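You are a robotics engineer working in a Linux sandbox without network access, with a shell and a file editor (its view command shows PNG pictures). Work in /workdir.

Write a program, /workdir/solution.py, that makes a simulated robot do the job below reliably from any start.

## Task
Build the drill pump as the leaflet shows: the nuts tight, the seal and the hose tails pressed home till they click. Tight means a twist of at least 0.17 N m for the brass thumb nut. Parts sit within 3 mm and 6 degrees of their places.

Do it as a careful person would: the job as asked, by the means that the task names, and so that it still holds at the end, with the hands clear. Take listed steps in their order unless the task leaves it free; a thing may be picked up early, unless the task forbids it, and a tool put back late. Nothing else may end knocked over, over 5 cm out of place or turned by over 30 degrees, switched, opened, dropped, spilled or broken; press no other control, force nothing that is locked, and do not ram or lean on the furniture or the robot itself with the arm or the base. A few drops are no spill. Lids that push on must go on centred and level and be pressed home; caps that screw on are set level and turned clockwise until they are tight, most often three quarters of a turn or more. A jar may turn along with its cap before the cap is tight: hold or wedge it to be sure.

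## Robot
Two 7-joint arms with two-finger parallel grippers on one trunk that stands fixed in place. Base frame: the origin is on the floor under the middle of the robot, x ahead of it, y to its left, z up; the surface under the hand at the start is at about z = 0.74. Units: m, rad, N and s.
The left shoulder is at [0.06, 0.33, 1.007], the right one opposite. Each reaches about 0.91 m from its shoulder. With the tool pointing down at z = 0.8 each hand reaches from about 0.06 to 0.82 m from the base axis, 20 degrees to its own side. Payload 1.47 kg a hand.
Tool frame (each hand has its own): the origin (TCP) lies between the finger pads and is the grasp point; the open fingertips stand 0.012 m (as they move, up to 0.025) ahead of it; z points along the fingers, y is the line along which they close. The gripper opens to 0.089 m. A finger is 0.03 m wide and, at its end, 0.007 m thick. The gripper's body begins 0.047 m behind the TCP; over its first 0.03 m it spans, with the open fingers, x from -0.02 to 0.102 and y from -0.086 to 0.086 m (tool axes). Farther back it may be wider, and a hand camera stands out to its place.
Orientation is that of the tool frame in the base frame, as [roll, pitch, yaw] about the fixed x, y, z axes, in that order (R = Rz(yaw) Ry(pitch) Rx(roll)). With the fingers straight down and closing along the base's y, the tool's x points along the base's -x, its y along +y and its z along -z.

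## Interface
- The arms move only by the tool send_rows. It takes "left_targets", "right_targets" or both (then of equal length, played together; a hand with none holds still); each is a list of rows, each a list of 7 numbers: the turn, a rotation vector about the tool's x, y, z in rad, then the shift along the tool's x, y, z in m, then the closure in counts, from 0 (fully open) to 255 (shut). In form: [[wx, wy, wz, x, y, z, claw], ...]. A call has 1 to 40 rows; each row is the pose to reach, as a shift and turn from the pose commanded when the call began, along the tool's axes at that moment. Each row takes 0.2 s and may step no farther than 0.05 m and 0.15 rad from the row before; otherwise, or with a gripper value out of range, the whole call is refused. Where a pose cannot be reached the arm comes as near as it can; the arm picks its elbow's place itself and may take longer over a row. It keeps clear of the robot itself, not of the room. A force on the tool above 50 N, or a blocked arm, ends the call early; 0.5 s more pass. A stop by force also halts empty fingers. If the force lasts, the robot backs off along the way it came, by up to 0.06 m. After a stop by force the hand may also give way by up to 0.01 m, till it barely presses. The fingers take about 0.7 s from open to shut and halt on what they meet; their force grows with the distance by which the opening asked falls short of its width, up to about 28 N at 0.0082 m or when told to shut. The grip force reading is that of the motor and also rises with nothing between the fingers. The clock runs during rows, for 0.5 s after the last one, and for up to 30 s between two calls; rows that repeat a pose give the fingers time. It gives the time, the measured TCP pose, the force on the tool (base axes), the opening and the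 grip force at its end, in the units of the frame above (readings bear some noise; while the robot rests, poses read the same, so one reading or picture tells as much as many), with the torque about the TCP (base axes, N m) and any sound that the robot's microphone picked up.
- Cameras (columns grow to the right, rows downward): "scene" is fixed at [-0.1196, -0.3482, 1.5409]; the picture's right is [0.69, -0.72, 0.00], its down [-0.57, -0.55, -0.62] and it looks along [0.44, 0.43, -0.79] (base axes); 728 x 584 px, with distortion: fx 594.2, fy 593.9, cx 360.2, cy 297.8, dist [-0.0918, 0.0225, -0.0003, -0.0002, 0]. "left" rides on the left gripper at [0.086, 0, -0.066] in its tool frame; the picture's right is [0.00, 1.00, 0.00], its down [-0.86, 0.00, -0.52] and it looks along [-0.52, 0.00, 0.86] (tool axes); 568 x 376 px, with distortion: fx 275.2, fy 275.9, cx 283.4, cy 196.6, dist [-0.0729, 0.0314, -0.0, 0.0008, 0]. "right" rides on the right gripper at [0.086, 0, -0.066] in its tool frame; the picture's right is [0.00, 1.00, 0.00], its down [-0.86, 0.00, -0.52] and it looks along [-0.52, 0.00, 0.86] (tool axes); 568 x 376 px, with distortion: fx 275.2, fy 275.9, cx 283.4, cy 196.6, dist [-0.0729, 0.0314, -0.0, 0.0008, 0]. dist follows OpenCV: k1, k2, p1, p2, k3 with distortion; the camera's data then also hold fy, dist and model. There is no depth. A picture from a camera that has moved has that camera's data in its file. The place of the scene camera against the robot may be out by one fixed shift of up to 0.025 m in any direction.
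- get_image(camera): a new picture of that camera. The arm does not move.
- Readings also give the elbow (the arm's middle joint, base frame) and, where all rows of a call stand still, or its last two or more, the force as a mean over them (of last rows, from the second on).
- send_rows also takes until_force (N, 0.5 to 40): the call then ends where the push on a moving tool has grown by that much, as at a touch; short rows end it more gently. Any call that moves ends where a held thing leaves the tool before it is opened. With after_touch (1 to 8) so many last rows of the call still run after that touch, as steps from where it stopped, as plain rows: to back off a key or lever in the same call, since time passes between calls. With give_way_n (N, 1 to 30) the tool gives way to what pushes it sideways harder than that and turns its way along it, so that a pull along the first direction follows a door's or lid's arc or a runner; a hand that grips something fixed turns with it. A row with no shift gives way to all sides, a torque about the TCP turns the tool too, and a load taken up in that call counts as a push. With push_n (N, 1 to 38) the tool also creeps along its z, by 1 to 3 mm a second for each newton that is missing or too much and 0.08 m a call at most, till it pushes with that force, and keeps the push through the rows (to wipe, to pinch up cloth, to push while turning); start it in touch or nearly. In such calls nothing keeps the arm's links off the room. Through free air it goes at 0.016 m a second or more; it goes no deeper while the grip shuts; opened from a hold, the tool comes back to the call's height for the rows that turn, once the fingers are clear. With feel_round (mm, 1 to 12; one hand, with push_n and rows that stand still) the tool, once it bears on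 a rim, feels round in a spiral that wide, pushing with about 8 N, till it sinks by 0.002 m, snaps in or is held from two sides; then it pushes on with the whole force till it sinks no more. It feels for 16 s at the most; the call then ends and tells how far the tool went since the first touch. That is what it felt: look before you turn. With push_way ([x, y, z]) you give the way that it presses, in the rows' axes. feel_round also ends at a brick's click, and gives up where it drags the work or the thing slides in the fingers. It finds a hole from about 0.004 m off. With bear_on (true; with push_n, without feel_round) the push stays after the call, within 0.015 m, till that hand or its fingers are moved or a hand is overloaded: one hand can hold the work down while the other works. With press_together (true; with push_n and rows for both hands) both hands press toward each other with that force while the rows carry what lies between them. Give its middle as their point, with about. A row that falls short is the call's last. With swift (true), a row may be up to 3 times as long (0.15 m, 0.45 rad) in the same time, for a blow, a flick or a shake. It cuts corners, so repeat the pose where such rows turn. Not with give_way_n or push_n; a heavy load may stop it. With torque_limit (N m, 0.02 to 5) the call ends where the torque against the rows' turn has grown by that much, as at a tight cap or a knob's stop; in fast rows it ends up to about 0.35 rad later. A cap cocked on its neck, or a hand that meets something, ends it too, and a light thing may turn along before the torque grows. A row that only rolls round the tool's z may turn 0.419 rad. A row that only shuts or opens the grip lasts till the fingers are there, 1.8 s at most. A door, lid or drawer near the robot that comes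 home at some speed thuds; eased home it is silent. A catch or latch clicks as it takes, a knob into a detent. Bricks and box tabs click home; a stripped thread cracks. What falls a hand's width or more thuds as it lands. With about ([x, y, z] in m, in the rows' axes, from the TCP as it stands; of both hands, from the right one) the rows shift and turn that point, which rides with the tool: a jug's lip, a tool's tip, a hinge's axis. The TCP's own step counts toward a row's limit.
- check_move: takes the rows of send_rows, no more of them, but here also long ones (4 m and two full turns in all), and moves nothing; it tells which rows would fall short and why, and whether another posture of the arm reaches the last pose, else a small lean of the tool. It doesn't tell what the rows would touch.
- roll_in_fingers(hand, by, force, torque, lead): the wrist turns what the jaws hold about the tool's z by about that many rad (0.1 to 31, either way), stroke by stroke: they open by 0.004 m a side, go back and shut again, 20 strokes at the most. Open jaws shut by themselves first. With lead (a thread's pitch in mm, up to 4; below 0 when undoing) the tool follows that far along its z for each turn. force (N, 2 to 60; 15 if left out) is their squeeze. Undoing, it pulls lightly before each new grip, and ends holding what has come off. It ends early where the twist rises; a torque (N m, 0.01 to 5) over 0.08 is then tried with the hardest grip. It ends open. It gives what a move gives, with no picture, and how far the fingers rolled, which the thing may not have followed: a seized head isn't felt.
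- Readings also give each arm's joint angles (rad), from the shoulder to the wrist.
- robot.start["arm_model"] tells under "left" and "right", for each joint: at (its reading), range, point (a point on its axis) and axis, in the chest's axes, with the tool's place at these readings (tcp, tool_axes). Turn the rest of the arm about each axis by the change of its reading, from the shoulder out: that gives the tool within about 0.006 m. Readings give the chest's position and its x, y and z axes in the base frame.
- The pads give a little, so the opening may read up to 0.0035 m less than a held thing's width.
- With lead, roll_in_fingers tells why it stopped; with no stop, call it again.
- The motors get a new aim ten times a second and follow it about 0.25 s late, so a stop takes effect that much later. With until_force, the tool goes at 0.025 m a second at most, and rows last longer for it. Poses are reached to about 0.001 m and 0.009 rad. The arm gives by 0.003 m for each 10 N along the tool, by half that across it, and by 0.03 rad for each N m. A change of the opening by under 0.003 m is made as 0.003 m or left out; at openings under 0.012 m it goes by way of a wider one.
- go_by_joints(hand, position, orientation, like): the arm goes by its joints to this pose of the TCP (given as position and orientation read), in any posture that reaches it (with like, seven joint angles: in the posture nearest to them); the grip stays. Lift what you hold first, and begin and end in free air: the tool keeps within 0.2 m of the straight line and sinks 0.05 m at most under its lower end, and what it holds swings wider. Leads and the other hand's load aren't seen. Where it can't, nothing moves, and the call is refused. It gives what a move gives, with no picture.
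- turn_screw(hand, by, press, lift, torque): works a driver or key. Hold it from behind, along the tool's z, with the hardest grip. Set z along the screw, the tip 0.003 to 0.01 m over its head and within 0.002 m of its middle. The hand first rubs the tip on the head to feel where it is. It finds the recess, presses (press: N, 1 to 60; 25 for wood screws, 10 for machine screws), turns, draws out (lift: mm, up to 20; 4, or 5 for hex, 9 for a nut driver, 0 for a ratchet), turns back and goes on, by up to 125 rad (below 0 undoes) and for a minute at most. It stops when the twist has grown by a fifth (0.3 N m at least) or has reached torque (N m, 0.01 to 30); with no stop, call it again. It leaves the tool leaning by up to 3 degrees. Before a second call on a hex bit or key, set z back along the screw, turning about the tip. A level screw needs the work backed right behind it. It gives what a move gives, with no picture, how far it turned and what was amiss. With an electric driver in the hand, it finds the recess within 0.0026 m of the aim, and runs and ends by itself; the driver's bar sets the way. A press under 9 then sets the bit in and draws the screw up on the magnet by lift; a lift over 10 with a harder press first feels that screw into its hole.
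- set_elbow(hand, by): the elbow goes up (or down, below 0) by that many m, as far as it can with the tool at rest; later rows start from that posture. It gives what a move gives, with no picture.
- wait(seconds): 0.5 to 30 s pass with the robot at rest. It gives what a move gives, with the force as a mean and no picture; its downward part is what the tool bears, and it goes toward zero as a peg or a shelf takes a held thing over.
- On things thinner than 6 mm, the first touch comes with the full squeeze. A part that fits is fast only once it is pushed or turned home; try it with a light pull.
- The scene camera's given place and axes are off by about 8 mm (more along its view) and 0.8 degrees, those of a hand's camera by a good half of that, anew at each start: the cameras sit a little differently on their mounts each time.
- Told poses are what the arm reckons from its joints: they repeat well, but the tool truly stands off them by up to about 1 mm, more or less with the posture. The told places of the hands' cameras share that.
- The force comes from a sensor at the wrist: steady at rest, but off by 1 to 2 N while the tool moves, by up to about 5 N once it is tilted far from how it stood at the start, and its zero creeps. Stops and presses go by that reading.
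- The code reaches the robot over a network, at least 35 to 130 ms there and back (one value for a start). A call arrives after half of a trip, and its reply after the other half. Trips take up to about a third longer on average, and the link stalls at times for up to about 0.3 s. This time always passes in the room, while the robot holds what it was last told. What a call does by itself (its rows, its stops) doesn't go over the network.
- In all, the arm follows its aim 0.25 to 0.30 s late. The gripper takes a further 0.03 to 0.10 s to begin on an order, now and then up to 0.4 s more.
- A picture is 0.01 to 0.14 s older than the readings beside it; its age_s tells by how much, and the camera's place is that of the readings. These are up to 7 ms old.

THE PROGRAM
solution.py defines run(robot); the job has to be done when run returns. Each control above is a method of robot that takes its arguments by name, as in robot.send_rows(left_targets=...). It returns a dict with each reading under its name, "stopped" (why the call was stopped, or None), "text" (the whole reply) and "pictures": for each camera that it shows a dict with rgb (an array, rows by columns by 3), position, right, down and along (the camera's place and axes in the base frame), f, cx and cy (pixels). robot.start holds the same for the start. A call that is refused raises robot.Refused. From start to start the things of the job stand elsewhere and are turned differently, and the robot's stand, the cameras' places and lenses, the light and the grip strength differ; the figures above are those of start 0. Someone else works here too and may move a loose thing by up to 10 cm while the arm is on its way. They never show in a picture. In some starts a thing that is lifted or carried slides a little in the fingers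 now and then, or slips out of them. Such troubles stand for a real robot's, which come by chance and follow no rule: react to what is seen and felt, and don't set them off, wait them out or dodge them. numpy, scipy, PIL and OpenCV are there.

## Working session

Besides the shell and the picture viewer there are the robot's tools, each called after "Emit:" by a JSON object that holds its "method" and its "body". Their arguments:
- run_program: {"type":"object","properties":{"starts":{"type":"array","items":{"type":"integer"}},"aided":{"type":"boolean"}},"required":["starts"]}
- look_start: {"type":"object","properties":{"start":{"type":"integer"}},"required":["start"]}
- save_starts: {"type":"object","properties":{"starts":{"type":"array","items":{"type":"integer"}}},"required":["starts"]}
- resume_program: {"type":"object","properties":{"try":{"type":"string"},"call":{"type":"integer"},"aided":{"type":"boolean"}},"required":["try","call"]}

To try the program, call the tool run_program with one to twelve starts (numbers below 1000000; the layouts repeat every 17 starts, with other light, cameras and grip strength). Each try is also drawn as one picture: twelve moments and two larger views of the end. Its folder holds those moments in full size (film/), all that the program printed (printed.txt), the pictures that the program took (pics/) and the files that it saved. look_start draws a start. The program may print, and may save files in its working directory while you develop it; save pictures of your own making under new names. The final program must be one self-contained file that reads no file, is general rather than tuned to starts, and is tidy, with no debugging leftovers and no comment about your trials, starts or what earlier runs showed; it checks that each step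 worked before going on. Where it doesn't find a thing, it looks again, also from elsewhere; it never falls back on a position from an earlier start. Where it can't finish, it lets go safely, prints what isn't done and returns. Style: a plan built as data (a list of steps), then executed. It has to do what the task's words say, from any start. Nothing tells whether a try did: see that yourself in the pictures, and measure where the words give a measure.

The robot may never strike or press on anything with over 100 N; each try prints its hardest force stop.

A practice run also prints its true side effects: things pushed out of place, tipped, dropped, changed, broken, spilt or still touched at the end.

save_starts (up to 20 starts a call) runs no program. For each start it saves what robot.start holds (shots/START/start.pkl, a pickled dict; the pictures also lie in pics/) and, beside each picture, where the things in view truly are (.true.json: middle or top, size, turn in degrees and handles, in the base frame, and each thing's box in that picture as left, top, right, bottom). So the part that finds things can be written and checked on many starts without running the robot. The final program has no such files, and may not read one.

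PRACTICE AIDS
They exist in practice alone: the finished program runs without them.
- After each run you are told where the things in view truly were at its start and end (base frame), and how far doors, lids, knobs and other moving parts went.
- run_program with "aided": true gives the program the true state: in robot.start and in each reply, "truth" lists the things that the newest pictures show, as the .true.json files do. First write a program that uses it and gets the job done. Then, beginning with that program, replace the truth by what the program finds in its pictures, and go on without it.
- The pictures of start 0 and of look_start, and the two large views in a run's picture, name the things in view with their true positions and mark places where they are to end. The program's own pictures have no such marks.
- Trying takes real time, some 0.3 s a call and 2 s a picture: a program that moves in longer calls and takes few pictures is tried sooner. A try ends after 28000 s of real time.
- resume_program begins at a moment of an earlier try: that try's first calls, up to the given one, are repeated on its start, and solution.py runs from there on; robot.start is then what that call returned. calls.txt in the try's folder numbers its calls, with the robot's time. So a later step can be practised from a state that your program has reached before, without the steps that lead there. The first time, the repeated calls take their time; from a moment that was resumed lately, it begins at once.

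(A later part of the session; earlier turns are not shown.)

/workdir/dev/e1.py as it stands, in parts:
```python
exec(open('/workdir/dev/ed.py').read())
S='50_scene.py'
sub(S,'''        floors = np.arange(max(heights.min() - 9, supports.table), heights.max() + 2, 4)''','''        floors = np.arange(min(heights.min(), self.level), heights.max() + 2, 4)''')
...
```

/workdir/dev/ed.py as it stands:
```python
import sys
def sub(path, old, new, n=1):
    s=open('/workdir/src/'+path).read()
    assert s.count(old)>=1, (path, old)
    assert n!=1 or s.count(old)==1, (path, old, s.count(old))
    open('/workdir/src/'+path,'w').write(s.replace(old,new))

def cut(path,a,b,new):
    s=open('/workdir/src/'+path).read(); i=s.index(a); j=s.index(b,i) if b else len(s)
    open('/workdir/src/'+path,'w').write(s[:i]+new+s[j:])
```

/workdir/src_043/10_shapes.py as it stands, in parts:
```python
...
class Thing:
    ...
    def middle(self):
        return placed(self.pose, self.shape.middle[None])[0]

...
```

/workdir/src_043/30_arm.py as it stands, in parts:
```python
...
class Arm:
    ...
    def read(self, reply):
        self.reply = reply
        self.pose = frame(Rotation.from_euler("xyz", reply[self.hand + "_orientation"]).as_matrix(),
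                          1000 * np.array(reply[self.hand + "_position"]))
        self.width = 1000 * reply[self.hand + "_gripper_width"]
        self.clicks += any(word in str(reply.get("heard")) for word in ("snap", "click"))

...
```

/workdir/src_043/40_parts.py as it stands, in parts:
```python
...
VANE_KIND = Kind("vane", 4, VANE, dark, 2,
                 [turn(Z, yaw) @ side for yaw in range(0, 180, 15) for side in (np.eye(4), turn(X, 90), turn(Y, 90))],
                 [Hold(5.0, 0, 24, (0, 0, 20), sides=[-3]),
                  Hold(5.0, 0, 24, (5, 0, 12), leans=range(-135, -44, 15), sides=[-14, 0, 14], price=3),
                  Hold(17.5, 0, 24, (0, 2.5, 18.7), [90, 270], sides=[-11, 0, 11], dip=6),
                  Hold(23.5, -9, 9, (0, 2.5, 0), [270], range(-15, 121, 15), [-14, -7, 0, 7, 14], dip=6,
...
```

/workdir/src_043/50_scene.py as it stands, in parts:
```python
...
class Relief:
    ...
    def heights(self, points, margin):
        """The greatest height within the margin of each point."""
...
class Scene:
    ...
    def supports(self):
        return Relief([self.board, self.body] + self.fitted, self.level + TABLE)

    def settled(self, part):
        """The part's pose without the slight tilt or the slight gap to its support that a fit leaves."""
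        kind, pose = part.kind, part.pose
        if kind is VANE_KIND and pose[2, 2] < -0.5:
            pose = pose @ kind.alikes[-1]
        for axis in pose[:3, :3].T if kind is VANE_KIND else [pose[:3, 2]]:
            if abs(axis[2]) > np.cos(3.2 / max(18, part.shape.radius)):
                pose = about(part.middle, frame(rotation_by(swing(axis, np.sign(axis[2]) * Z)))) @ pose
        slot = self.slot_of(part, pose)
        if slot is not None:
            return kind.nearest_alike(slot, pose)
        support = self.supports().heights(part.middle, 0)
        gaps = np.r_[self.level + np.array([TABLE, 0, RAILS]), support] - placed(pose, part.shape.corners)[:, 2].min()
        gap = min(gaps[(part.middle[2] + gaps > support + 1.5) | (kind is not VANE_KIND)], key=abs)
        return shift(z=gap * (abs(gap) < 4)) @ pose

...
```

```bash
cd /workdir && python - <<'E'
exec(open('/workdir/dev/ed.py').read())
sub('50_scene.py','''        kind, pose = part.kind, part.pose
        if kind is VANE_KIND and pose[2, 2] < -0.5:
            pose = pose @ kind.alikes[-1]
        for axis in pose[:3, :3].T if kind is VANE_KIND else [pose[:3, 2]]:
            if abs(axis[2]) > np.cos(3.2 / max(18, part.shape.radius)):
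''','''        kind, pose, support = part.kind, part.pose, self.supports().heights(part.middle, 0)
        if kind is VANE_KIND and pose[2, 2] < -0.5:
            pose = pose @ kind.alikes[-1]
        is_flat = kind is VANE_KIND and part.middle[2] < support + 4.2 and abs(pose[2, 1]) > 0.9        # too low to lean
        for axis in pose[:3, :3].T if kind is VANE_KIND else [pose[:3, 2]]:
            if abs(axis[2]) > (0.9 if is_flat else np.cos(3.2 / max(18, part.shape.radius))):
''')
sub('50_scene.py','''        support = self.supports().heights(part.middle, 0)
        gaps =''','''        gaps =''')
E
awk 'length>120' src/*.py; export OMP_NUM_THREADS=1; python dev/t_h5.py 043_start134 66 76 86 > /tmp/a.txt & python dev/t_h5.py 043_start134 108 > /tmp/b.txt; python dev/t_h5.py 043_start133 75 >> /tmp/b.txt; wait; cat /tmp/a.txt /tmp/b.txt; sh dev/lg.sh 043_start130 'slide vane 3' 12;  sh dev/lg.sh 043_start133 'slide vane 4' 8; sh dev/lg.sh 043_start129 'slide vane 4' 14
```

```text
        is_flat = kind is VANE_KIND and part.middle[2] < support + 4.2 and abs(pose[2, 1]) > 0.9        # too low to lean
61 [([418.0, -6.0, 780.0], 0), ([291.0, -130.0, 764.0], 0), ([439.0, -23.0, 780.0], 0), ([335.0, -146.0, 754.0], 90)]
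   [ 292. -130.  764.] [-123. -112.   11.] [0. 0. 1.] m0.77 [(5.0, [33, 12]), (5.0, [4, 0]), (17.5, [244, 276]), (23.5, [0, 0])] into 7.3 towards 10.3 push -12.1
   [ 336. -146.  755.] [ -79. -126.    1.] [-0.  1. -0.] m0.67 [(5.0, [0, 0]), (5.0, [0, 0]), (17.5, [8, 8]), (23.5, [13, 12])] into inf towards 25.3 push -6.9
74 [([420.0, -6.0, 780.0], 0), ([400.0, -24.0, 780.0], 0), ([439.0, -24.0, 780.0], 0), ([335.0, -146.0, 754.0], 90)]
   [ 336. -146.  755.] [ -79. -126.    2.] [-0.  1. -0.] m0.62 [(5.0, [0, 0]), (5.0, [0, 0]), (17.5, [9, 8]), (23.5, [15, 14])] into inf towards 26.6 push -8.4
84 [([420.0, -6.0, 780.0], 0), ([400.0, -24.0, 780.0], 0), ([439.0, -24.0, 780.0], 0), ([335.0, -146.0, 754.0], 90)]
   [ 336. -145.  755.] [ -79. -126.    2.] [0. 1. 0.] m0.58 [(5.0, [0, 0]), (5.0, [0, 0]), (17.5, [12, 12]), (23.5, [13, 12])] into inf towards 25.1 push -8.4
106 [([420.0, -6.0, 780.0], 0), ([400.0, -24.0, 780.0], 0), ([439.0, -24.0, 780.0], 0), ([396.0, -136.0, 754.0], 90)]
   [ 397. -135.  755.] [ -18. -113.    2.] [-0. -1.  0.] m0.62 [(5.0, [0, 0]), (5.0, [0, 0]), (17.5, [4, 4]), (23.5, [0, 0])] into inf towards 24.6 push -5.5
== slide vane 3 into its slot (t464, real 595, v65)
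PUSH right cost1.1 [551, 133, 781] by [30, 10, 0] top=True
t498 r until4 at [552, 133, 781] w0.0 FORCE
TROUBLE in choose_move the vane is hemmed in w0.0
stock [575, 20, 752] tilt0.0 yaw0.0 [('vane', 0.39)] missing []
pick vane right cost23.3 final=False part [426, 181, 769] tilt109.6 yaw-30.1 tooltilt 15>60
v75 side vane True m0.48 moved[3, 9, -7][-66, -1, -31] err[0, 2, -3] tilt85/49
pick vane right cost26.7 final=False part [565, 127, 755] tilt90.0 yaw-27.0 tooltilt 0>0
v76 side vane True m0.73 moved[-0, 0, -0][-0, 0, -1] err[0, 1, 1]
v77 close vane True m0.55 moved[-0, 0, -0][-0, -0, -0] err[-0, 1, 1]
t636 r until3 at [573, 144, 781] w25.6 FORCE
TROUBLE in pick the fingers did not get the vane w0.0
== slide vane 4 into its slot (t811, real 1203, v82)
PUSH right cost-3.9 [378, 186, 781] by [16, -27, 0] top=True
t841 r until4 at [378, 186, 781] w0.0 FORCE
TROUBLE in choose_move the vane is hemmed in w0.0
pick vane left cost27.9 final=False part [401, 137, 755] tilt90.0 yaw159.2 tooltilt 0>0
v92 side vane True m0.68 moved[0, 2, 0][-0, 0, 1] err[0, 1, 1]
v93 close vane True m0.61 moved[0, -2, -0][-0, -0, 1] err[0, -0, 1]
DROPPED at [312, -95, 818] tilt90.1 yaw90.0
== slide vane 4 into its slot (t745, real 1131, v83)
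pick vane left cost36.1 final=False part [442, 54, 760] tilt90.0 yaw179.0 tooltilt 0>0
v83 side vane True m0.51 moved[-1, 0, 0][-0, 0, 1] err[-0, 0, 0]
v84 close vane True m0.60 moved[1, -0, 0][-0, 0, -0] err[0, 0, 0]
t785 l until3 at [428, 43, 782] w30.7 FORCE
DROPPED at [442, 55, 824] tilt90.0 yaw179.5
let go at [442, 55, 824] tilt90.0 yaw179.5 w0.0
pick vane right cost36.1 final=False part [438, 32, 759] tilt92.8 yaw-1.9 tooltilt 4>15
v95 side vane True m0.67 moved[0, 5, 11][-41, 23, -7] err[0, 2, 2] tilt135/90
PUSH right cost-7.4 [433, 47, 797] by [-16, 27, 0] top=True
TROUBLE in choose_move the vane is hemmed in w0.0
pick vane right cost18.4 final=False part [432, 74, 760] tilt90.0 yaw-176.2 tooltilt 30>60
refused the right arm was refused: it found no way there; nothing moved
v106 side vane True m0.64 moved[-1, 0, -0][-0, -0, 1] err[-0, 0, 0]Traceback (most recent call last):
  File "/workdir/dev/t_h5.py", line 4, in <module>
    ns=next(ns for ns in surveys(L) if ns[0]<=int(n0)<=ns[-1]); sc,V,T=rebuild(L,ns)
StopIteration
```

```bash
cd /workdir && python - <<'E'
exec(open('/workdir/dev/ed.py').read())
sub('50_scene.py','abs(pose[2, 1]) > 0.9        # too low to lean','abs(pose[2, 1]) > 0.9       # too low to lean')
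E
awk 'length>120' src/*.py; ./build.sh; python -m pyflakes solution.py 2>&1 | head; python - <<'E'
import ast,re,collections
s=open('/workdir/solution.py').read(); t=ast.parse(s)
names=[n.name for n in ast.walk(t) if isinstance(n,(ast.FunctionDef,ast.ClassDef))]
for n in t.body:
    if isinstance(n,ast.Assign):
        names+=[x.id for tg in n.targets for x in ast.walk(tg) if isinstance(x,ast.Name)]
    if isinstance(n,(ast.Import,ast.ImportFrom)): names+=[a.asname or a.name for a in n.names]
print('unused:',[n for n in names if len(re.findall(r'\b'+n+r'\b',s))<2])
print(re.findall(r'.*(?:truth|open\(|pickle|print).*',s))
E
cp solution.py sol_044.py; cp -r src src_044
```

```text
1820 solution.py
python3.13: No module named pyflakes
unused: []
['                print(f"{step.words}: {trouble}")', '            print("Not done: " + "; ".join(step.words for step in plan[number:]) + ".")', '    print("The pump is built.")']
```

Emit:
{"method": "run_program", "body": {"starts": [139,140,141,142,143,144,145,146,147,148,149,150]}}

```text
start 139: the program ran to its end; ended at 1303 s after 444 calls; force stops 0; side effects: none; picture: runs/044_start139/film.png
truly, at the start (base frame, m): pump rotor middle [0.332, 0.133, 0.791], turned 8.0 degrees; pump vane middle [0.39, 0.17, 0.764], turned 0.0 degrees; pump vane middle [0.39, 0.125, 0.764], turned 0.0 degrees; pump vane middle [0.39, 0.08, 0.764], turned 0.0 degrees; pump vane middle [0.39, 0.035, 0.764], turned 0.0 degrees; pump gasket middle [0.577, -0.285, 0.763], turned -90.0 degrees; pump cover middle [0.632, 0.129, 0.763], turned 130.0 degrees; brass thumb nut middle [0.613, -0.05, 0.761], turned 114.0 degrees; brass thumb nut middle [0.327, -0.24, 0.761], turned -120.0 degrees; brass thumb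 nut middle [0.327, -0.305, 0.761], turned -3.0 degrees; shaft seal middle [0.449, 0.202, 0.758], turned -30.0 degrees; hose tail middle [0.388, -0.085, 0.765], turned -22.0 degrees; hose tail middle [0.717, -0.243, 0.752], turned 14.0 degrees; pump body middle [0.526, -0.08, 0.784], turned -90.0 degrees; pump parts board middle [0.49, -0.08, 0.753], turned -90.0 degrees; earplug box middle [0.475, -0.465, 0.791], turned -98.0 degrees
truly, at the end (base frame, m): pump rotor middle [0.522, -0.082, 0.798], turned 1.0 degrees; pump gasket middle [0.529, -0.082, 0.794], turned -90.0 degrees; pump cover middle [0.519, -0.076, 0.806], turned 31.0 degrees; brass thumb nut middle [0.568, -0.082, 0.811], turned -133.0 degrees; brass thumb nut middle [0.499, -0.042, 0.811], turned -83.0 degrees; brass thumb nut middle [0.499, -0.122, 0.811], turned -3.0 degrees; shaft seal middle [0.522, -0.082, 0.816], turned 45.0 degrees; hose tail middle [0.522, -0.006, 0.806], turned 24.0 degrees; hose tail middle [0.522, -0.158, 0.806], turned 103.0 degrees
slide vane 1 into its slot: the right arm did not get through: stopped in row 6 (right hand): the held thing left the tool; the commanded pose is now the measured one
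The pump is built.

start 140: the program ran to its end; ended at 1224 s after 430 calls; force stops 0; side effects: none; picture: runs/044_start140/film.png
truly, at the start (base frame, m): pump rotor middle [0.532, 0.072, 0.791], turned -107.0 degrees; pump vane middle [0.29, 0.32, 0.764], turned 0.0 degrees; pump vane middle [0.29, 0.275, 0.764], turned 0.0 degrees; pump vane middle [0.29, 0.23, 0.764], turned 0.0 degrees; pump vane middle [0.29, 0.185, 0.764], turned 0.0 degrees; pump gasket middle [0.477, -0.135, 0.763], turned -90.0 degrees; pump cover middle [0.512, 0.269, 0.763], turned -105.0 degrees; brass thumb nut middle [0.554, -0.032, 0.761], turned 151.0 degrees; brass thumb nut middle [0.295, 0.089, 0.761], turned 75.0 degrees; brass thumb nut middle [0.209, -0.157, 0.751], turned 89.0 degrees; shaft seal middle [0.356, 0.354, 0.758], turned -142.0 degrees; hose tail middle [0.321, -0.039, 0.764], turned 87.0 degrees; hose tail middle [0.385, -0.108, 0.764], turned 36.0 degrees; pump body middle [0.426, 0.07, 0.784], turned -90.0 degrees; pump parts board middle [0.39, 0.07, 0.753], turned -90.0 degrees; earplug box middle [0.375, -0.315, 0.791], turned -98.0 degrees
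truly, at the end (base frame, m): pump rotor middle [0.427, 0.07, 0.798], turned -91.0 degrees; pump gasket middle [0.434, 0.069, 0.794], turned -90.0 degrees; pump cover middle [0.423, 0.063, 0.806], turned 150.0 degrees; brass thumb nut middle [0.473, 0.069, 0.811], turned -133.0 degrees; brass thumb nut middle [0.404, 0.11, 0.811], turned -163.0 degrees; brass thumb nut middle [0.403, 0.03, 0.811], turned -9.0 degrees; shaft seal middle [0.427, 0.07, 0.816], turned -100.0 degrees; hose tail middle [0.426, -0.007, 0.806], turned -31.0 degrees; hose tail middle [0.427, 0.145, 0.806], turned 18.0 degrees
The pump is built.

start 141: the program ran to its end; ended at 2035 s after 742 calls; force stops 1, the hardest at 71 N; side effects: vp tail1 on the floor; picture: runs/044_start141/film.png
truly, at the start (base frame, m): pump rotor middle [0.37, 0.167, 0.791], turned -170.0 degrees; pump vane middle [0.29, 0.22, 0.764], turned 0.0 degrees; pump vane middle [0.29, 0.175, 0.764], turned 0.0 degrees; pump vane middle [0.29, 0.13, 0.764], turned 0.0 degrees; pump vane middle [0.29, 0.085, 0.764], turned 0.0 degrees; pump gasket middle [0.477, -0.235, 0.763], turned -90.0 degrees; pump cover middle [0.541, 0.2, 0.763], turned -123.0 degrees; brass thumb nut middle [0.549, -0.076, 0.761], turned -44.0 degrees; brass thumb nut middle [0.272, 0.015, 0.761], turned -105.0 degrees; brass thumb nut middle [0.278, -0.029, 0.761], turned -63.0 degrees; shaft seal middle [0.531, 0.022, 0.758], turned 141.0 degrees; hose tail middle [0.546, -0.136, 0.764], turned 117.0 degrees; hose tail middle [0.28, -0.14, 0.764], turned 47.0 degrees; blue work t-shirt middle [0.449, 0.406, 0.79], its own corners (two of the hem, then the upper outer ends) [[0.406, 0.308, 0.746], [0.425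, 0.34, 0.745], [0.489, 0.31, 0.774], [0.474, 0.31, 0.748]], the middle of its top edge [0.47, 0.465, 0.822], 12% lying open; grey laundry tub middle [0.455, 0.41, 0.782], turned -90.0 degrees; pump body middle [0.426, -0.03, 0.784], turned -90.0 degrees
truly, at the end (base frame, m): pump rotor middle [0.263, -0.049, 0.798], turned -66.0 degrees; pump gasket middle [0.27, -0.045, 0.794], turned -65.0 degrees; pump cover middle [0.257, -0.045, 0.806], turned 55.0 degrees; brass thumb nut middle [0.305, -0.029, 0.811], turned 21.0 degrees; brass thumb nut middle [0.226, -0.022, 0.811], turned -131.0 degrees; brass thumb nut middle [0.26, -0.095, 0.812], turned -127.0 degrees; shaft seal middle [0.528, 0.017, 0.758], turned 141.0 degrees; hose tail middle [0.632, -0.006, 0.752], turned -173.0 degrees
slide vane 1 into its slot: the right arm did not get through: stopped in row 6 (right hand): the held thing left the tool; the commanded pose is now the measured one
slide vane 4 into its slot: the left arm did not get through: stopped in row 6 (left hand): the held thing left the tool; the commanded pose is now the measured one
tighten nut 3: the nut does not get tight
tighten nut 3: the thumb nut is hemmed in
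tighten nut 3: the fingers met something beside the thumb nut
tighten nut 3: the fingers met something beside the thumb nut
tighten nut 3: the pump body is not where it was
tighten nut 3: the left arm did not get through: stopped in row 4 (left hand): the held thing left the tool; the commanded pose is now the measured one
tighten nut 3: the pump body is not where it was
tighten nut 3: no loose thumb nut is in sight
tighten nut 3: no loose thumb nut is in sight
tighten nut 3: no loose thumb nut is in sight
tighten nut 3: the thumb nut is hemmed in
tighten nut 3: the thumb nut is hemmed in
tighten nut 3: no loose thumb nut is in sight
Not done: tighten nut 3; set the seal on the shaft; press the seal home; set hose tail 1 into its port; press hose tail 1 home; set hose tail 2 into its port; press hose tail 2 home; take the hands away.

start 142: the program ran to its end; ended at 1198 s after 398 calls; force stops 0; side effects: none; picture: runs/044_start142/film.png
truly, at the start (base frame, m): pump rotor middle [0.328, 0.183, 0.791], turned 9.0 degrees; pump vane middle [0.39, 0.27, 0.764], turned 0.0 degrees; pump vane middle [0.39, 0.225, 0.764], turned 0.0 degrees; pump vane middle [0.39, 0.18, 0.764], turned 0.0 degrees; pump vane middle [0.39, 0.135, 0.764], turned 0.0 degrees; pump gasket middle [0.577, -0.185, 0.763], turned -90.0 degrees; pump cover middle [0.595, 0.262, 0.763], turned 143.0 degrees; brass thumb nut middle [0.651, -0.025, 0.761], turned 55.0 degrees; brass thumb nut middle [0.348, -0.22, 0.761], turned -90.0 degrees; brass thumb nut middle [0.384, -0.006, 0.761], turned 31.0 degrees; shaft seal middle [0.466, 0.295, 0.758], turned 163.0 degrees; hose tail middle [0.419, -0.076, 0.764], turned 1.0 degrees; hose tail middle [0.358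, -0.068, 0.764], turned -116.0 degrees; blue work t-shirt middle [0.549, 0.457, 0.79], its own corners (two of the hem, then the upper outer ends) [[0.506, 0.358, 0.746], [0.524, 0.39, 0.745], [0.589, 0.36, 0.774], [0.574, 0.36, 0.748]], the middle of its top edge [0.57, 0.516, 0.822], 12% lying open; grey laundry tub middle [0.555, 0.46, 0.782], turned -90.0 degrees; pump body middle [0.526, 0.02, 0.784], turned -90.0 degrees
truly, at the end (base frame, m): pump rotor middle [0.525, 0.017, 0.798], turned 91.0 degrees; pump gasket middle [0.531, 0.017, 0.794], turned -90.0 degrees; pump cover middle [0.531, 0.017, 0.806], turned -90.0 degrees; brass thumb nut middle [0.502, -0.023, 0.811], turned -66.0 degrees; brass thumb nut middle [0.571, 0.017, 0.811], turned 75.0 degrees; brass thumb nut middle [0.502, 0.057, 0.811], turned -27.0 degrees; shaft seal middle [0.524, 0.017, 0.816], turned -123.0 degrees; hose tail middle [0.525, -0.059, 0.806], turned -170.0 degrees; hose tail middle [0.525, 0.093, 0.806], turned 47.0 degrees
The pump is built.

start 143: the program ran to its end; ended at 1093 s after 390 calls; force stops 0; side effects: none; picture: runs/044_start143/film.png
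truly, at the start (base frame, m): pump rotor middle [0.284, 0.138, 0.791], turned 89.0 degrees; pump vane middle [0.34, 0.27, 0.764], turned 0.0 degrees; pump vane middle [0.34, 0.225, 0.764], turned 0.0 degrees; pump vane middle [0.34, 0.18, 0.764], turned 0.0 degrees; pump vane middle [0.34, 0.135, 0.764], turned 0.0 degrees; pump gasket middle [0.527, -0.185, 0.763], turned -90.0 degrees; pump cover middle [0.59, 0.199, 0.763], turned 125.0 degrees; brass thumb nut middle [0.359, 0.1, 0.761], turned -112.0 degrees; brass thumb nut middle [0.281, -0.173, 0.761], turned -2.0 degrees; brass thumb nut middle [0.339, -0.17, 0.761], turned 37.0 degrees; shaft seal middle [0.284, 0.308, 0.755], turned 22.0 degrees; hose tail middle [0.28, -0.064, 0.764], turned 99.0 degrees; hose tail middle [0.312, 0.027, 0.764], turned -80.0 degrees; pump body middle [0.476, 0.02, 0.784], turned -90.0 degrees; pump parts board middle [0.44, 0.02, 0.753], turned -90.0 degrees; earplug box middle [0.425, -0.365, 0.791], turned -98.0 degrees
truly, at the end (base frame, m): pump rotor middle [0.476, 0.019, 0.798], turned 88.0 degrees; pump vane middle [0.475, -0.001, 0.78], turned 89.0 degrees; pump vane middle [0.477, 0.038, 0.78], turned 88.0 degrees; pump vane middle [0.495, 0.018, 0.78], turned -2.0 degrees; pump vane middle [0.455, 0.019, 0.78], turned 178.0 degrees; pump gasket middle [0.483, 0.018, 0.794], turned -91.0 degrees; pump cover middle [0.472, 0.025, 0.806], turned 29.0 degrees; brass thumb nut middle [0.453, 0.058, 0.811], turned -13.0 degrees; brass thumb nut middle [0.452, -0.021, 0.811], turned -29.0 degrees; brass thumb nut middle [0.522, 0.018, 0.811], turned -64.0 degrees; shaft seal middle [0.476, 0.019, 0.816], turned -162.0 degrees; hose tail middle [0.477, 0.094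, 0.806], turned 176.0 degrees; hose tail middle [0.475, -0.058, 0.806], turned -61.0 degrees
The pump is built.

start 144: the program ran to its end; ended at 1192 s after 423 calls; force stops 0; side effects: none; picture: runs/044_start144/film.png
truly, at the start (base frame, m): pump rotor middle [0.336, -0.012, 0.791], turned 114.0 degrees; pump vane middle [0.39, 0.27, 0.764], turned 0.0 degrees; pump vane middle [0.39, 0.225, 0.764], turned 0.0 degrees; pump vane middle [0.39, 0.18, 0.764], turned 0.0 degrees; pump vane middle [0.39, 0.135, 0.764], turned 0.0 degrees; pump gasket middle [0.577, -0.185, 0.763], turned -90.0 degrees; pump cover middle [0.588, 0.263, 0.763], turned 33.0 degrees; brass thumb nut middle [0.635, 0.0, 0.761], turned -8.0 degrees; brass thumb nut middle [0.428, -0.238, 0.761], turned 20.0 degrees; brass thumb nut middle [0.34, -0.229, 0.761], turned -151.0 degrees; shaft seal middle [0.627, 0.084, 0.758], turned -20.0 degrees; hose tail middle [0.369, 0.051, 0.765], turned -91.0 degrees; hose tail middle [0.703, -0.188, 0.752], turned 133.0 degrees; chalk reel middle [0.595, -0.366, 0.794], turned -78.0 degrees; earplug box middle [0.475, -0.365, 0.791], turned -98.0 degrees; folded blue work t-shirt middle [0.504, -0.449, 0.769], turned -89.0 degrees
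truly, at the end (base frame, m): pump rotor middle [0.525, 0.019, 0.798], turned 179.0 degrees; pump gasket middle [0.521, 0.026, 0.794], turned 30.0 degrees; pump cover middle [0.521, 0.025, 0.806], turned 31.0 degrees; brass thumb nut middle [0.502, 0.059, 0.811], turned -21.0 degrees; brass thumb nut middle [0.502, -0.021, 0.811], turned -29.0 degrees; brass thumb nut middle [0.571, 0.019, 0.811], turned -87.0 degrees; shaft seal middle [0.525, 0.019, 0.816], turned 41.0 degrees; hose tail middle [0.525, 0.095, 0.806], turned 137.0 degrees; hose tail middle [0.525, -0.057, 0.806], turned -79.0 degrees
set the rotor into the body: the rotor is not where it was
The pump is built.

start 145: the program ran to its end; ended at 1462 s after 546 calls; force stops 0; side effects: none; picture: runs/044_start145/film.png
truly, at the start (base frame, m): pump rotor middle [0.345, 0.131, 0.791], turned 165.0 degrees; pump vane middle [0.29, 0.17, 0.764], turned 0.0 degrees; pump vane middle [0.29, 0.125, 0.764], turned 0.0 degrees; pump vane middle [0.29, 0.08, 0.764], turned 0.0 degrees; pump vane middle [0.29, 0.035, 0.764], turned 0.0 degrees; pump gasket middle [0.477, -0.285, 0.763], turned -90.0 degrees; pump cover middle [0.499, 0.113, 0.763], turned 78.0 degrees; brass thumb nut middle [0.21, -0.254, 0.751], turned 95.0 degrees; brass thumb nut middle [0.52, -0.074, 0.761], turned 4.0 degrees; brass thumb nut middle [0.526, -0.181, 0.761], turned 51.0 degrees; shaft seal middle [0.284, -0.034, 0.758], turned -137.0 degrees; hose tail middle [0.3, -0.141, 0.765], turned -72.0 degrees; hose tail middle [0.292, -0.255, 0.765], turned -23.0 degrees; pump body middle [0.426, -0.08, 0.784], turned -90.0 degrees; pump parts board middle [0.39, -0.08, 0.753], turned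 -90.0 degrees; blue work t-shirt middle [0.449, 0.357, 0.79], its own corners (two of the hem, then the upper outer ends) [[0.406, 0.258, 0.746], [0.424, 0.29, 0.745], [0.489, 0.26, 0.774], [0.474, 0.26, 0.748]], the middle of its top edge [0.47, 0.416, 0.822], 12% lying open
truly, at the end (base frame, m): pump rotor middle [0.426, -0.08, 0.798], turned -89.0 degrees; pump gasket middle [0.432, -0.08, 0.794], turned -89.0 degrees; pump cover middle [0.421, -0.074, 0.806], turned 31.0 degrees; brass thumb nut middle [0.404, -0.12, 0.811], turned -4.0 degrees; brass thumb nut middle [0.472, -0.079, 0.811], turned -67.0 degrees; brass thumb nut middle [0.402, -0.04, 0.811], turned 173.0 degrees; shaft seal middle [0.425, -0.08, 0.816], turned -147.0 degrees; hose tail middle [0.424, -0.004, 0.806], turned 0.0 degrees; hose tail middle [0.427, -0.156, 0.806], turned 178.0 degrees; folded blue work t-shirt middle [0.404, -0.549, 0.769], turned -89.0 degrees; folded blue work t-shirt middle [0.421, -0.544, 0.749], turned -91.0 degrees
slide vane 1 into its slot: the right arm did not get through: stopped in row 5 (right hand): the held thing left the tool; the commanded pose is now the measured one
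lay the gasket on: the right arm did not get through: stopped in row 6 (right hand): the held thing left the tool; the commanded pose is now the measured one
set nut 1 on its stud: the right arm did not get through: stopped in row 6 (right hand): the held thing left the tool; the commanded pose is now the measured one
The pump is built.

start 146: the program ran to its end; ended at 1145 s after 403 calls; force stops 0; side effects: none; picture: runs/044_start146/film.png
truly, at the start (base frame, m): pump rotor middle [0.315, -0.066, 0.791], turned -96.0 degrees; pump vane middle [0.34, 0.22, 0.764], turned 0.0 degrees; pump vane middle [0.34, 0.175, 0.764], turned 0.0 degrees; pump vane middle [0.34, 0.13, 0.764], turned 0.0 degrees; pump vane middle [0.34, 0.085, 0.764], turned 0.0 degrees; pump gasket middle [0.527, -0.235, 0.763], turned -90.0 degrees; pump cover middle [0.598, 0.203, 0.763], turned 12.0 degrees; brass thumb nut middle [0.597, 0.051, 0.761], turned -153.0 degrees; brass thumb nut middle [0.259, -0.259, 0.751], turned 89.0 degrees; brass thumb nut middle [0.351, -0.222, 0.761], turned -118.0 degrees; shaft seal middle [0.276, 0.065, 0.758], turned -177.0 degrees; hose tail middle [0.341, 0.011, 0.764], turned -9.0 degrees; hose tail middle [0.6, -0.106, 0.764], turned -111.0 degrees; pump body middle [0.476, -0.03, 0.784], turned -90.0 degrees; pump parts board middle [0.44, -0.03, 0.753], turned -90.0 degrees; blue work t-shirt middle [0.499, 0.407, 0.79], its own corners (two of the hem, then the upper outer ends) [[0.456, 0.308, 0.746], [0.474, 0.34, 0.745], [0.539, 0.31, 0.774], [0.524, 0.31, 0.748]], the middle of its top edge [0.52, 0.466, 0.822], 12% lying open
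truly, at the end (base frame, m): pump rotor middle [0.473, -0.032, 0.798], turned -90.0 degrees; pump cover middle [0.48, -0.032, 0.806], turned -90.0 degrees; brass thumb nut middle [0.519, -0.033, 0.811], turned 20.0 degrees; brass thumb nut middle [0.45, -0.072, 0.811], turned 55.0 degrees; brass thumb nut middle [0.45, 0.007, 0.811], turned -82.0 degrees; shaft seal middle [0.472, -0.032, 0.816], turned 47.0 degrees; hose tail middle [0.473, -0.109, 0.806], turned -58.0 degrees; hose tail middle [0.473, 0.043, 0.806], turned 162.0 degrees
The pump is built.

start 147: the program ran to its end; ended at 1186 s after 412 calls; force stops 0; side effects: none; picture: runs/044_start147/film.png
truly, at the start (base frame, m): pump rotor middle [0.525, 0.17, 0.796], turned -90.0 degrees; pump vane middle [0.44, 0.27, 0.764], turned 0.0 degrees; pump vane middle [0.44, 0.225, 0.764], turned 0.0 degrees; pump vane middle [0.44, 0.18, 0.764], turned 0.0 degrees; pump vane middle [0.44, 0.135, 0.764], turned 0.0 degrees; pump gasket middle [0.627, -0.185, 0.763], turned -90.0 degrees; pump cover middle [0.665, 0.229, 0.763], turned 158.0 degrees; brass thumb nut middle [0.413, -0.025, 0.761], turned -21.0 degrees; brass thumb nut middle [0.521, -0.241, 0.761], turned 175.0 degrees; brass thumb nut middle [0.449, -0.198, 0.761], turned 37.0 degrees; shaft seal middle [0.367, 0.223, 0.755], turned -121.0 degrees; hose tail middle [0.432, 0.044, 0.764], turned 98.0 degrees; hose tail middle [0.349, -0.186, 0.752], turned 177.0 degrees; pump parts board middle [0.54, 0.02, 0.753], turned -90.0 degrees; pump body middle [0.576, 0.02, 0.784], turned -90.0 degrees; earplug box middle [0.525, -0.365, 0.791], turned -98.0 degrees
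truly, at the end (base frame, m): pump rotor middle [0.574, 0.02, 0.798], turned -180.0 degrees; pump gasket middle [0.58, 0.02, 0.794], turned -90.0 degrees; pump cover middle [0.581, 0.019, 0.806], turned -90.0 degrees; brass thumb nut middle [0.55, 0.06, 0.811], turned -154.0 degrees; brass thumb nut middle [0.551, -0.02, 0.811], turned -78.0 degrees; brass thumb nut middle [0.619, 0.02, 0.811], turned 2.0 degrees; shaft seal middle [0.574, 0.019, 0.816], turned 156.0 degrees; hose tail middle [0.573, 0.096, 0.806], turned 177.0 degrees; hose tail middle [0.574, -0.056, 0.806], turned 177.0 degrees
The pump is built.

start 148: the program ran to its end; ended at 1755 s after 636 calls; force stops 0; side effects: none; picture: runs/044_start148/film.png
truly, at the start (base frame, m): pump rotor middle [0.471, 0.209, 0.791], turned 71.0 degrees; pump vane middle [0.39, 0.22, 0.764], turned 0.0 degrees; pump vane middle [0.39, 0.175, 0.764], turned 0.0 degrees; pump vane middle [0.39, 0.13, 0.764], turned 0.0 degrees; pump vane middle [0.39, 0.085, 0.764], turned 0.0 degrees; pump gasket middle [0.577, -0.235, 0.763], turned -90.0 degrees; pump cover middle [0.654, 0.187, 0.764], turned 110.0 degrees; brass thumb nut middle [0.362, -0.085, 0.761], turned -45.0 degrees; brass thumb nut middle [0.328, -0.194, 0.761], turned -122.0 degrees; brass thumb nut middle [0.387, -0.147, 0.761], turned 178.0 degrees; shaft seal middle [0.411, 0.043, 0.758], turned -5.0 degrees; hose tail middle [0.395, -0.23, 0.764], turned -154.0 degrees; hose tail middle [0.308, -0.297, 0.754], turned -149.0 degrees; earplug box middle [0.475, -0.415, 0.791], turned -98.0 degrees; pump body middle [0.526, -0.03, 0.784], turned -90.0 degrees; pump parts board middle [0.49, -0.03, 0.753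], turned -90.0 degrees
truly, at the end (base frame, m): pump rotor middle [0.524, -0.03, 0.798], turned 0.0 degrees; pump gasket middle [0.531, -0.031, 0.794], turned -90.0 degrees; pump cover middle [0.521, -0.036, 0.806], turned 151.0 degrees; brass thumb nut middle [0.501, -0.07, 0.811], turned 55.0 degrees; brass thumb nut middle [0.57, -0.03, 0.811], turned -149.0 degrees; brass thumb nut middle [0.501, 0.01, 0.811], turned 138.0 degrees; shaft seal middle [0.524, -0.03, 0.816], turned -50.0 degrees; hose tail middle [0.524, 0.046, 0.806], turned -105.0 degrees; hose tail middle [0.203, -0.043, 0.058], turned -58.0 degrees
set hose tail 2 into its port: the left arm did not get through: stopped in row 9 (left hand): the held thing left the tool; the commanded pose is now the measured one
set hose tail 2 into its port: no loose hose tail is in sight
set hose tail 2 into its port: no loose hose tail is in sight
set hose tail 2 into its port: no loose hose tail is in sight
set hose tail 2 into its port: no loose hose tail is in sight
set hose tail 2 into its port: no loose hose tail is in sight
set hose tail 2 into its port: no loose hose tail is in sight
set hose tail 2 into its port: no loose hose tail is in sight
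set hose tail 2 into its port: no loose hose tail is in sight
set hose tail 2 into its port: no loose hose tail is in sight
set hose tail 2 into its port: no loose hose tail is in sight
set hose tail 2 into its port: no loose hose tail is in sight
set hose tail 2 into its port: no loose hose tail is in sight
Not done: set hose tail 2 into its port; press hose tail 2 home; take the hands away.

start 149: the program ran to its end; ended at 1344 s after 495 calls; force stops 0; side effects: none; picture: runs/044_start149/film.png
truly, at the start (base frame, m): pump rotor middle [0.544, 0.237, 0.791], turned 136.0 degrees; pump vane middle [0.39, 0.32, 0.764], turned 0.0 degrees; pump vane middle [0.39, 0.275, 0.764], turned 0.0 degrees; pump vane middle [0.39, 0.23, 0.764], turned 0.0 degrees; pump vane middle [0.39, 0.185, 0.764], turned 0.0 degrees; pump gasket middle [0.577, -0.135, 0.763], turned -90.0 degrees; pump cover middle [0.658, 0.179, 0.763], turned 171.0 degrees; brass thumb nut middle [0.365, 0.121, 0.761], turned 143.0 degrees; brass thumb nut middle [0.396, -0.063, 0.761], turned 5.0 degrees; brass thumb nut middle [0.416, 0.035, 0.761], turned -60.0 degrees; shaft seal middle [0.328, 0.272, 0.758], turned 93.0 degrees; hose tail middle [0.358, 0.073, 0.764], turned 43.0 degrees; hose tail middle [0.491, -0.13, 0.764], turned 53.0 degrees; blue work t-shirt middle [0.549, 0.507, 0.79], its own corners (two of the hem, then the upper outer ends) [[0.506, 0.408, 0.746], [0.524, 0.44, 0.745], [0.589, 0.41, 0.774], [0.574, 0.41, 0.748]], the middle of its top edge [0.57, 0.566, 0.822], 12% lying open; pump body middle [0.526, 0.07, 0.784], turned -90.0 degrees; earplug box middle [0.475, -0.315, 0.791], turned -98.0 degrees
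truly, at the end (base frame, m): pump rotor middle [0.524, 0.07, 0.798], turned -178.0 degrees; pump gasket middle [0.52, 0.063, 0.794], turned 150.0 degrees; pump cover middle [0.52, 0.076, 0.806], turned 30.0 degrees; brass thumb nut middle [0.501, 0.03, 0.811], turned -166.0 degrees; brass thumb nut middle [0.57, 0.069, 0.811], turned 50.0 degrees; brass thumb nut middle [0.501, 0.11, 0.811], turned -73.0 degrees; shaft seal middle [0.524, 0.069, 0.816], turned -175.0 degrees; hose tail middle [0.524, 0.146, 0.806], turned 86.0 degrees; hose tail middle [0.523, -0.006, 0.806], turned -109.0 degrees
slide vane 4 into its slot: the left arm did not get through: stopped in row 9 (left hand): the held thing left the tool; the commanded pose is now the measured one
slide vane 4 into its slot: the vane is hemmed in
The pump is built.

start 150: the program ran to its end; ended at 1247 s after 455 calls; force stops 0; side effects: none; picture: runs/044_start150/film.png
truly, at the start (base frame, m): pump rotor middle [0.425, 0.22, 0.796], turned -90.0 degrees; pump vane middle [0.34, 0.32, 0.764], turned 0.0 degrees; pump vane middle [0.34, 0.275, 0.764], turned 0.0 degrees; pump vane middle [0.34, 0.23, 0.764], turned 0.0 degrees; pump vane middle [0.34, 0.185, 0.764], turned 0.0 degrees; pump gasket middle [0.527, -0.135, 0.763], turned -90.0 degrees; pump cover middle [0.572, 0.32, 0.763], turned -169.0 degrees; brass thumb nut middle [0.279, -0.029, 0.761], turned 3.0 degrees; brass thumb nut middle [0.289, 0.067, 0.761], turned -161.0 degrees; brass thumb nut middle [0.352, 0.04, 0.761], turned 118.0 degrees; shaft seal middle [0.28, 0.232, 0.758], turned -165.0 degrees; hose tail middle [0.313, -0.174, 0.764], turned 146.0 degrees; hose tail middle [0.579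, 0.073, 0.764], turned 113.0 degrees; blue work t-shirt middle [0.499, 0.507, 0.79], its own corners (two of the hem, then the upper outer ends) [[0.456, 0.408, 0.746], [0.474, 0.44, 0.745], [0.539, 0.41, 0.774], [0.524, 0.41, 0.748]], the middle of its top edge [0.52, 0.566, 0.822], 12% lying open; grey laundry tub middle [0.505, 0.51, 0.782], turned -90.0 degrees; pump body middle [0.476, 0.07, 0.784], turned -90.0 degrees
truly, at the end (base frame, m): pump rotor middle [0.467, 0.079, 0.798], turned 91.0 degrees; pump gasket middle [0.463, 0.084, 0.794], turned 32.0 degrees; pump cover middle [0.463, 0.084, 0.806], turned 31.0 degrees; brass thumb nut middle [0.513, 0.079, 0.811], turned 43.0 degrees; brass thumb nut middle [0.445, 0.038, 0.811], turned 170.0 degrees; brass thumb nut middle [0.443, 0.117, 0.811], turned 112.0 degrees; shaft seal middle [0.467, 0.078, 0.816], turned -103.0 degrees; hose tail middle [0.465, 0.154, 0.806], turned 129.0 degrees; hose tail middle [0.469, 0.002, 0.806], turned -97.0 degrees
slide vane 4 into its slot: the right arm did not get through: stopped in row 6 (right hand): the held thing left the tool; the commanded pose is now the measured one
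The pump is built.
```

```bash
cd /workdir && grep -n "roll_in" runs/044_start141/calls.txt | cut -c1-400; ls runs/044_start141/pics | wc -l; sed -n '1,3p' runs/044_start141/calls.txt | cut -c1-300
```

```text
316:316 685.8 s roll_in_fingers
317:317 760.3 s roll_in_fingers
346:346 858.0 s roll_in_fingers
347:347 925.5 s roll_in_fingers
348:348 957.6 s roll_in_fingers
380:380 1059.0 s roll_in_fingers
381:381 1141.8 s roll_in_fingers
412
1 3.7 s go_by_joints
2 8.7 s go_by_joints
3 8.8 s get_image
```

View /workdir/runs/044_start141/film.png

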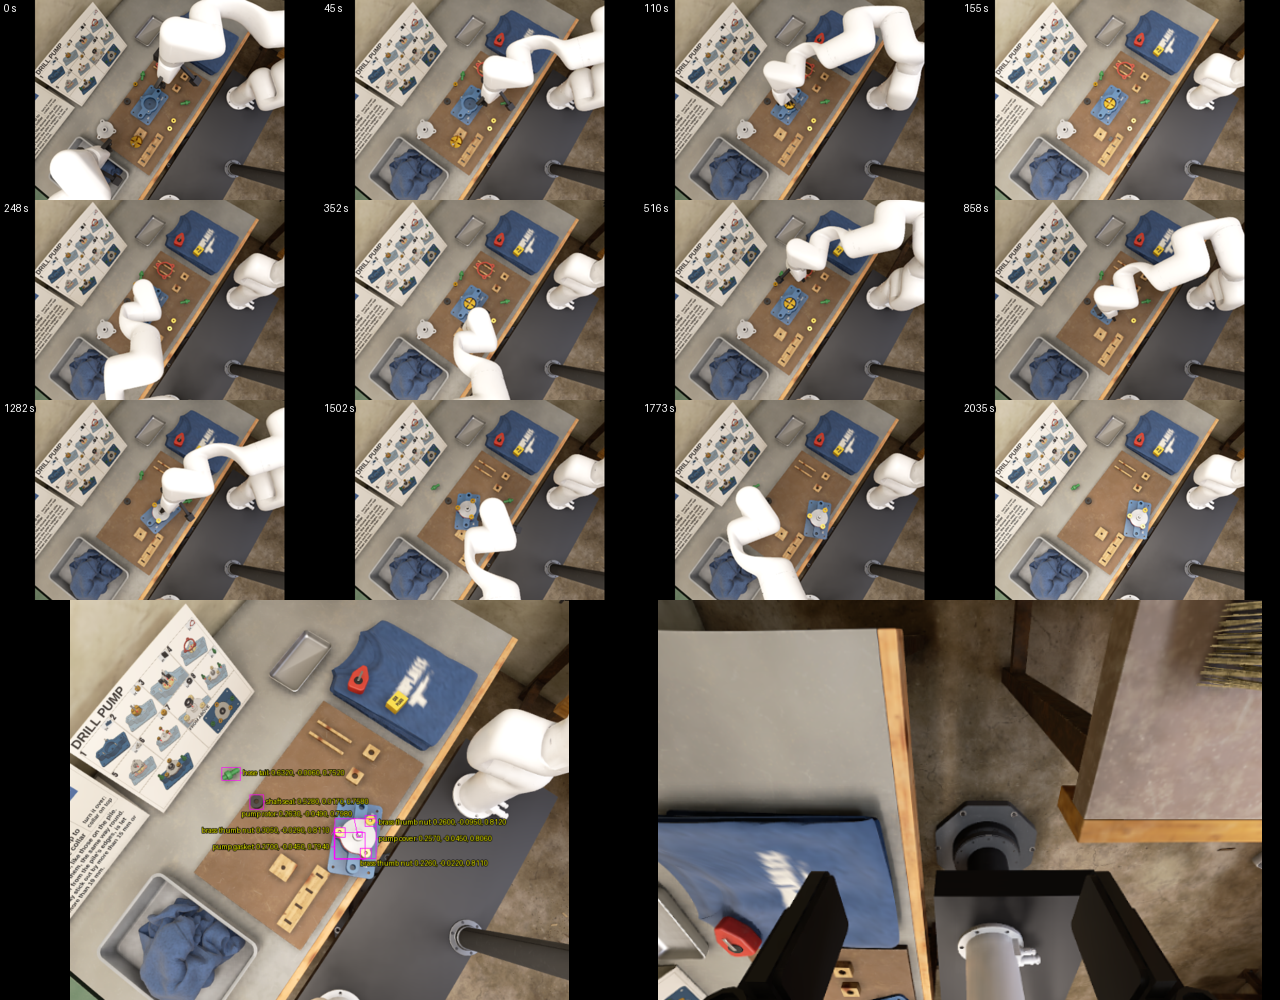

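```bash
cd /workdir && sed -n '368,392p' runs/044_start141/calls.txt | cut -c1-200; ls runs/044_start141/pics | sed -n '1,4p;120,150p' | tr '\n' ' '; cat > solution.py <<'E'
from PIL import Image
def run(robot):
    s = robot.start
    hand = 'right' if s['right_position'][2] < 0.9 else 'left'
    print(hand, s[hand + '_position'], s[hand + '_orientation'], s[hand + '_gripper_width'], s[hand+'_joint angles'])
    for k in range(3):
        r = robot.roll_in_fingers(hand=hand, by=31, force=15, torque=0.25, lead=1)
        print('\n'.join(l for l in r['text'].split('\n') if not l.startswith(('left' if hand == 'right' else 'right', 'chest'))))
        print('stopped', r['stopped'], [(t['name'], t.get('centre'), t.get('yaw')) for t in (robot.get_image(camera=hand).get('truth') or []) if 'nut' in t['name'] or 'body' in t['name']])
        if r['stopped'] or 'rose to the torque' in r['text']: break
E
```

```text
368 981.5 s send_rows
369 983.8 s send_rows
370 984.8 s send_rows
371 986.4 s send_rows
372 986.5 s get_image
373 986.7 s check_move
374 991.1 s send_rows
375 991.2 s get_image
376 992.5 s send_rows
377 993.7 s send_rows
378 994.9 s send_rows
379 997.9 s send_rows
380 1059.0 s roll_in_fingers
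381 1141.8 s roll_in_fingers
382 1143.5 s send_rows
383 1144.7 s send_rows
384 1146.1 s send_rows
385 1148.1 s go_by_joints
386 1148.2 s get_image
387 1150.6 s go_by_joints
388 1150.7 s get_image
389 1155.9 s go_by_joints
390 1156.0 s get_image
391 1158.0 s go_by_joints
392 1158.0 s get_image
000_left.json 000_left.png 000_right.json 000_right.png 288_right.png 299_right.json 299_right.png 303_right.json 303_right.png 309_right.json 309_right.png 320_right.json 320_right.png 325_right.json 325_right.png 329_right.json 329_right.png 338_right.json 338_right.png 346_right.json 346_right.png 350_right.json 350_right.png 360_right.json 360_right.png 364_right.json 364_right.png 375_right.json 375_right.png 382_right.json 382_right.png 385_right.json 385_right.png 393_right.json 393_right.png 
```

Emit:
{"method": "resume_program", "body": {"try": "044_start141", "call": 379, "aided": true}}

```text
start 141: the program ran to its end; ended at 1134 s after 4 calls; force stops 0; side effects: none; picture: runs/045_start141/film.png
truly, at the start (base frame, m): pump rotor middle [0.37, 0.167, 0.791], turned -170.0 degrees; pump vane middle [0.29, 0.22, 0.764], turned 0.0 degrees; pump vane middle [0.29, 0.175, 0.764], turned 0.0 degrees; pump vane middle [0.29, 0.13, 0.764], turned 0.0 degrees; pump vane middle [0.29, 0.085, 0.764], turned 0.0 degrees; pump gasket middle [0.477, -0.235, 0.763], turned -90.0 degrees; pump cover middle [0.541, 0.2, 0.763], turned -123.0 degrees; brass thumb nut middle [0.549, -0.076, 0.761], turned -44.0 degrees; brass thumb nut middle [0.272, 0.015, 0.761], turned -105.0 degrees; brass thumb nut middle [0.278, -0.029, 0.761], turned -63.0 degrees; shaft seal middle [0.531, 0.022, 0.758], turned 141.0 degrees; hose tail middle [0.546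, -0.136, 0.764], turned 117.0 degrees; hose tail middle [0.28, -0.14, 0.764], turned 47.0 degrees; blue work t-shirt middle [0.449, 0.406, 0.79], its own corners (two of the hem, then the upper outer ends) [[0.406, 0.308, 0.746], [0.425, 0.34, 0.745], [0.489, 0.31, 0.774], [0.474, 0.31, 0.748]], the middle of its top edge [0.47, 0.465, 0.822], 12% lying open; grey laundry tub middle [0.455, 0.41, 0.782], turned -90.0 degrees; pump body middle [0.426, -0.03, 0.784], turned -90.0 degrees
truly, at the end (base frame, m): pump rotor middle [0.425, -0.031, 0.798], turned -91.0 degrees; pump vane middle [0.403, -0.03, 0.78], turned 179.0 degrees; pump vane middle [0.425, -0.051, 0.78], turned 89.0 degrees; pump vane middle [0.425, -0.012, 0.78], turned 89.0 degrees; pump vane middle [0.445, -0.032, 0.78], turned -1.0 degrees; pump gasket middle [0.433, -0.031, 0.794], turned -91.0 degrees; pump cover middle [0.421, -0.025, 0.806], turned 29.0 degrees; brass thumb nut middle [0.471, -0.032, 0.811], turned -6.0 degrees; brass thumb nut middle [0.403, 0.009, 0.811], turned -158.0 degrees; brass thumb nut middle [0.401, -0.071, 0.811], turned -109.0 degrees; shaft seal middle [0.531, 0.022, 0.758], turned 141.0 degrees; hose tail middle [0.553, -0.134, 0.764], turned 28.0 degrees; hose tail middle [0.276, -0.154, 0.765], turned -42.0 degrees; pump body middle [0.426, -0.031, 0.784], turned -91.0 degrees; pump parts board middle [0.39, -0.03, 0.753], turned -90.0 degrees; earplug box middle [0.375, -0.415, 0.791], turned -98.0 degrees
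right [0.4019, -0.0703, 0.8393] [-3.137, -0.002, 2.339] 0.032 [0.264, 0.075, 0.386, 2.361, -0.04, 0.716, -1.66]
time_s: 1059.0
right_position: [0.4024, -0.0707, 0.8359]
right_orientation: [3.135, -0.002, -2.033]
right_force: [-0.5, 0.6, -0.9]
right_mean force: [-0.48, 0.48, -0.72]
right_torque: [-0.1, -0.09, 0.01]
right_gripper_width: 0.0352
right_gripper_force: 0.0
right_joint angles: [0.45, 0.079, 0.195, 2.365, -0.016, 0.703, 2.69]
right_elbow: [0.123, -0.288, 1.2951]
fingers rolled: 20.071
strokes: 7
stopped None [('brass thumb nut', [0.472, -0.032, 0.811], -6.0), ('brass thumb nut', [0.404, 0.009, 0.811], -157.0), ('brass thumb nut', [0.402, -0.071, 0.814], -152.0), ('pump body', [0.427, -0.031, 0.784], -91.0)]
time_s: 1134.1
right_position: [0.4016, -0.0706, 0.8339]
right_orientation: [-3.136, 0.019, -0.215]
right_force: [-0.3, 0.5, -0.7]
right_mean force: [-0.35, 0.37, -0.74]
right_torque: [-0.09, -0.05, 0.01]
right_gripper_width: 0.0348
right_gripper_force: 0.0
right_joint angles: [0.361, 0.086, 0.283, 2.365, -0.009, 0.705, 0.864]
right_elbow: [0.125, -0.2901, 1.295]
fingers rolled: 17.977
strokes: 8
stopped: the twist at the wrist rose to the torque asked for
stopped the twist at the wrist rose to the torque asked for [('brass thumb nut', [0.471, -0.032, 0.811], -6.0), ('brass thumb nut', [0.403, 0.009, 0.811], -158.0), ('brass thumb nut', [0.401, -0.071, 0.811], -109.0), ('pump body', [0.426, -0.031, 0.784], -91.0)]
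```

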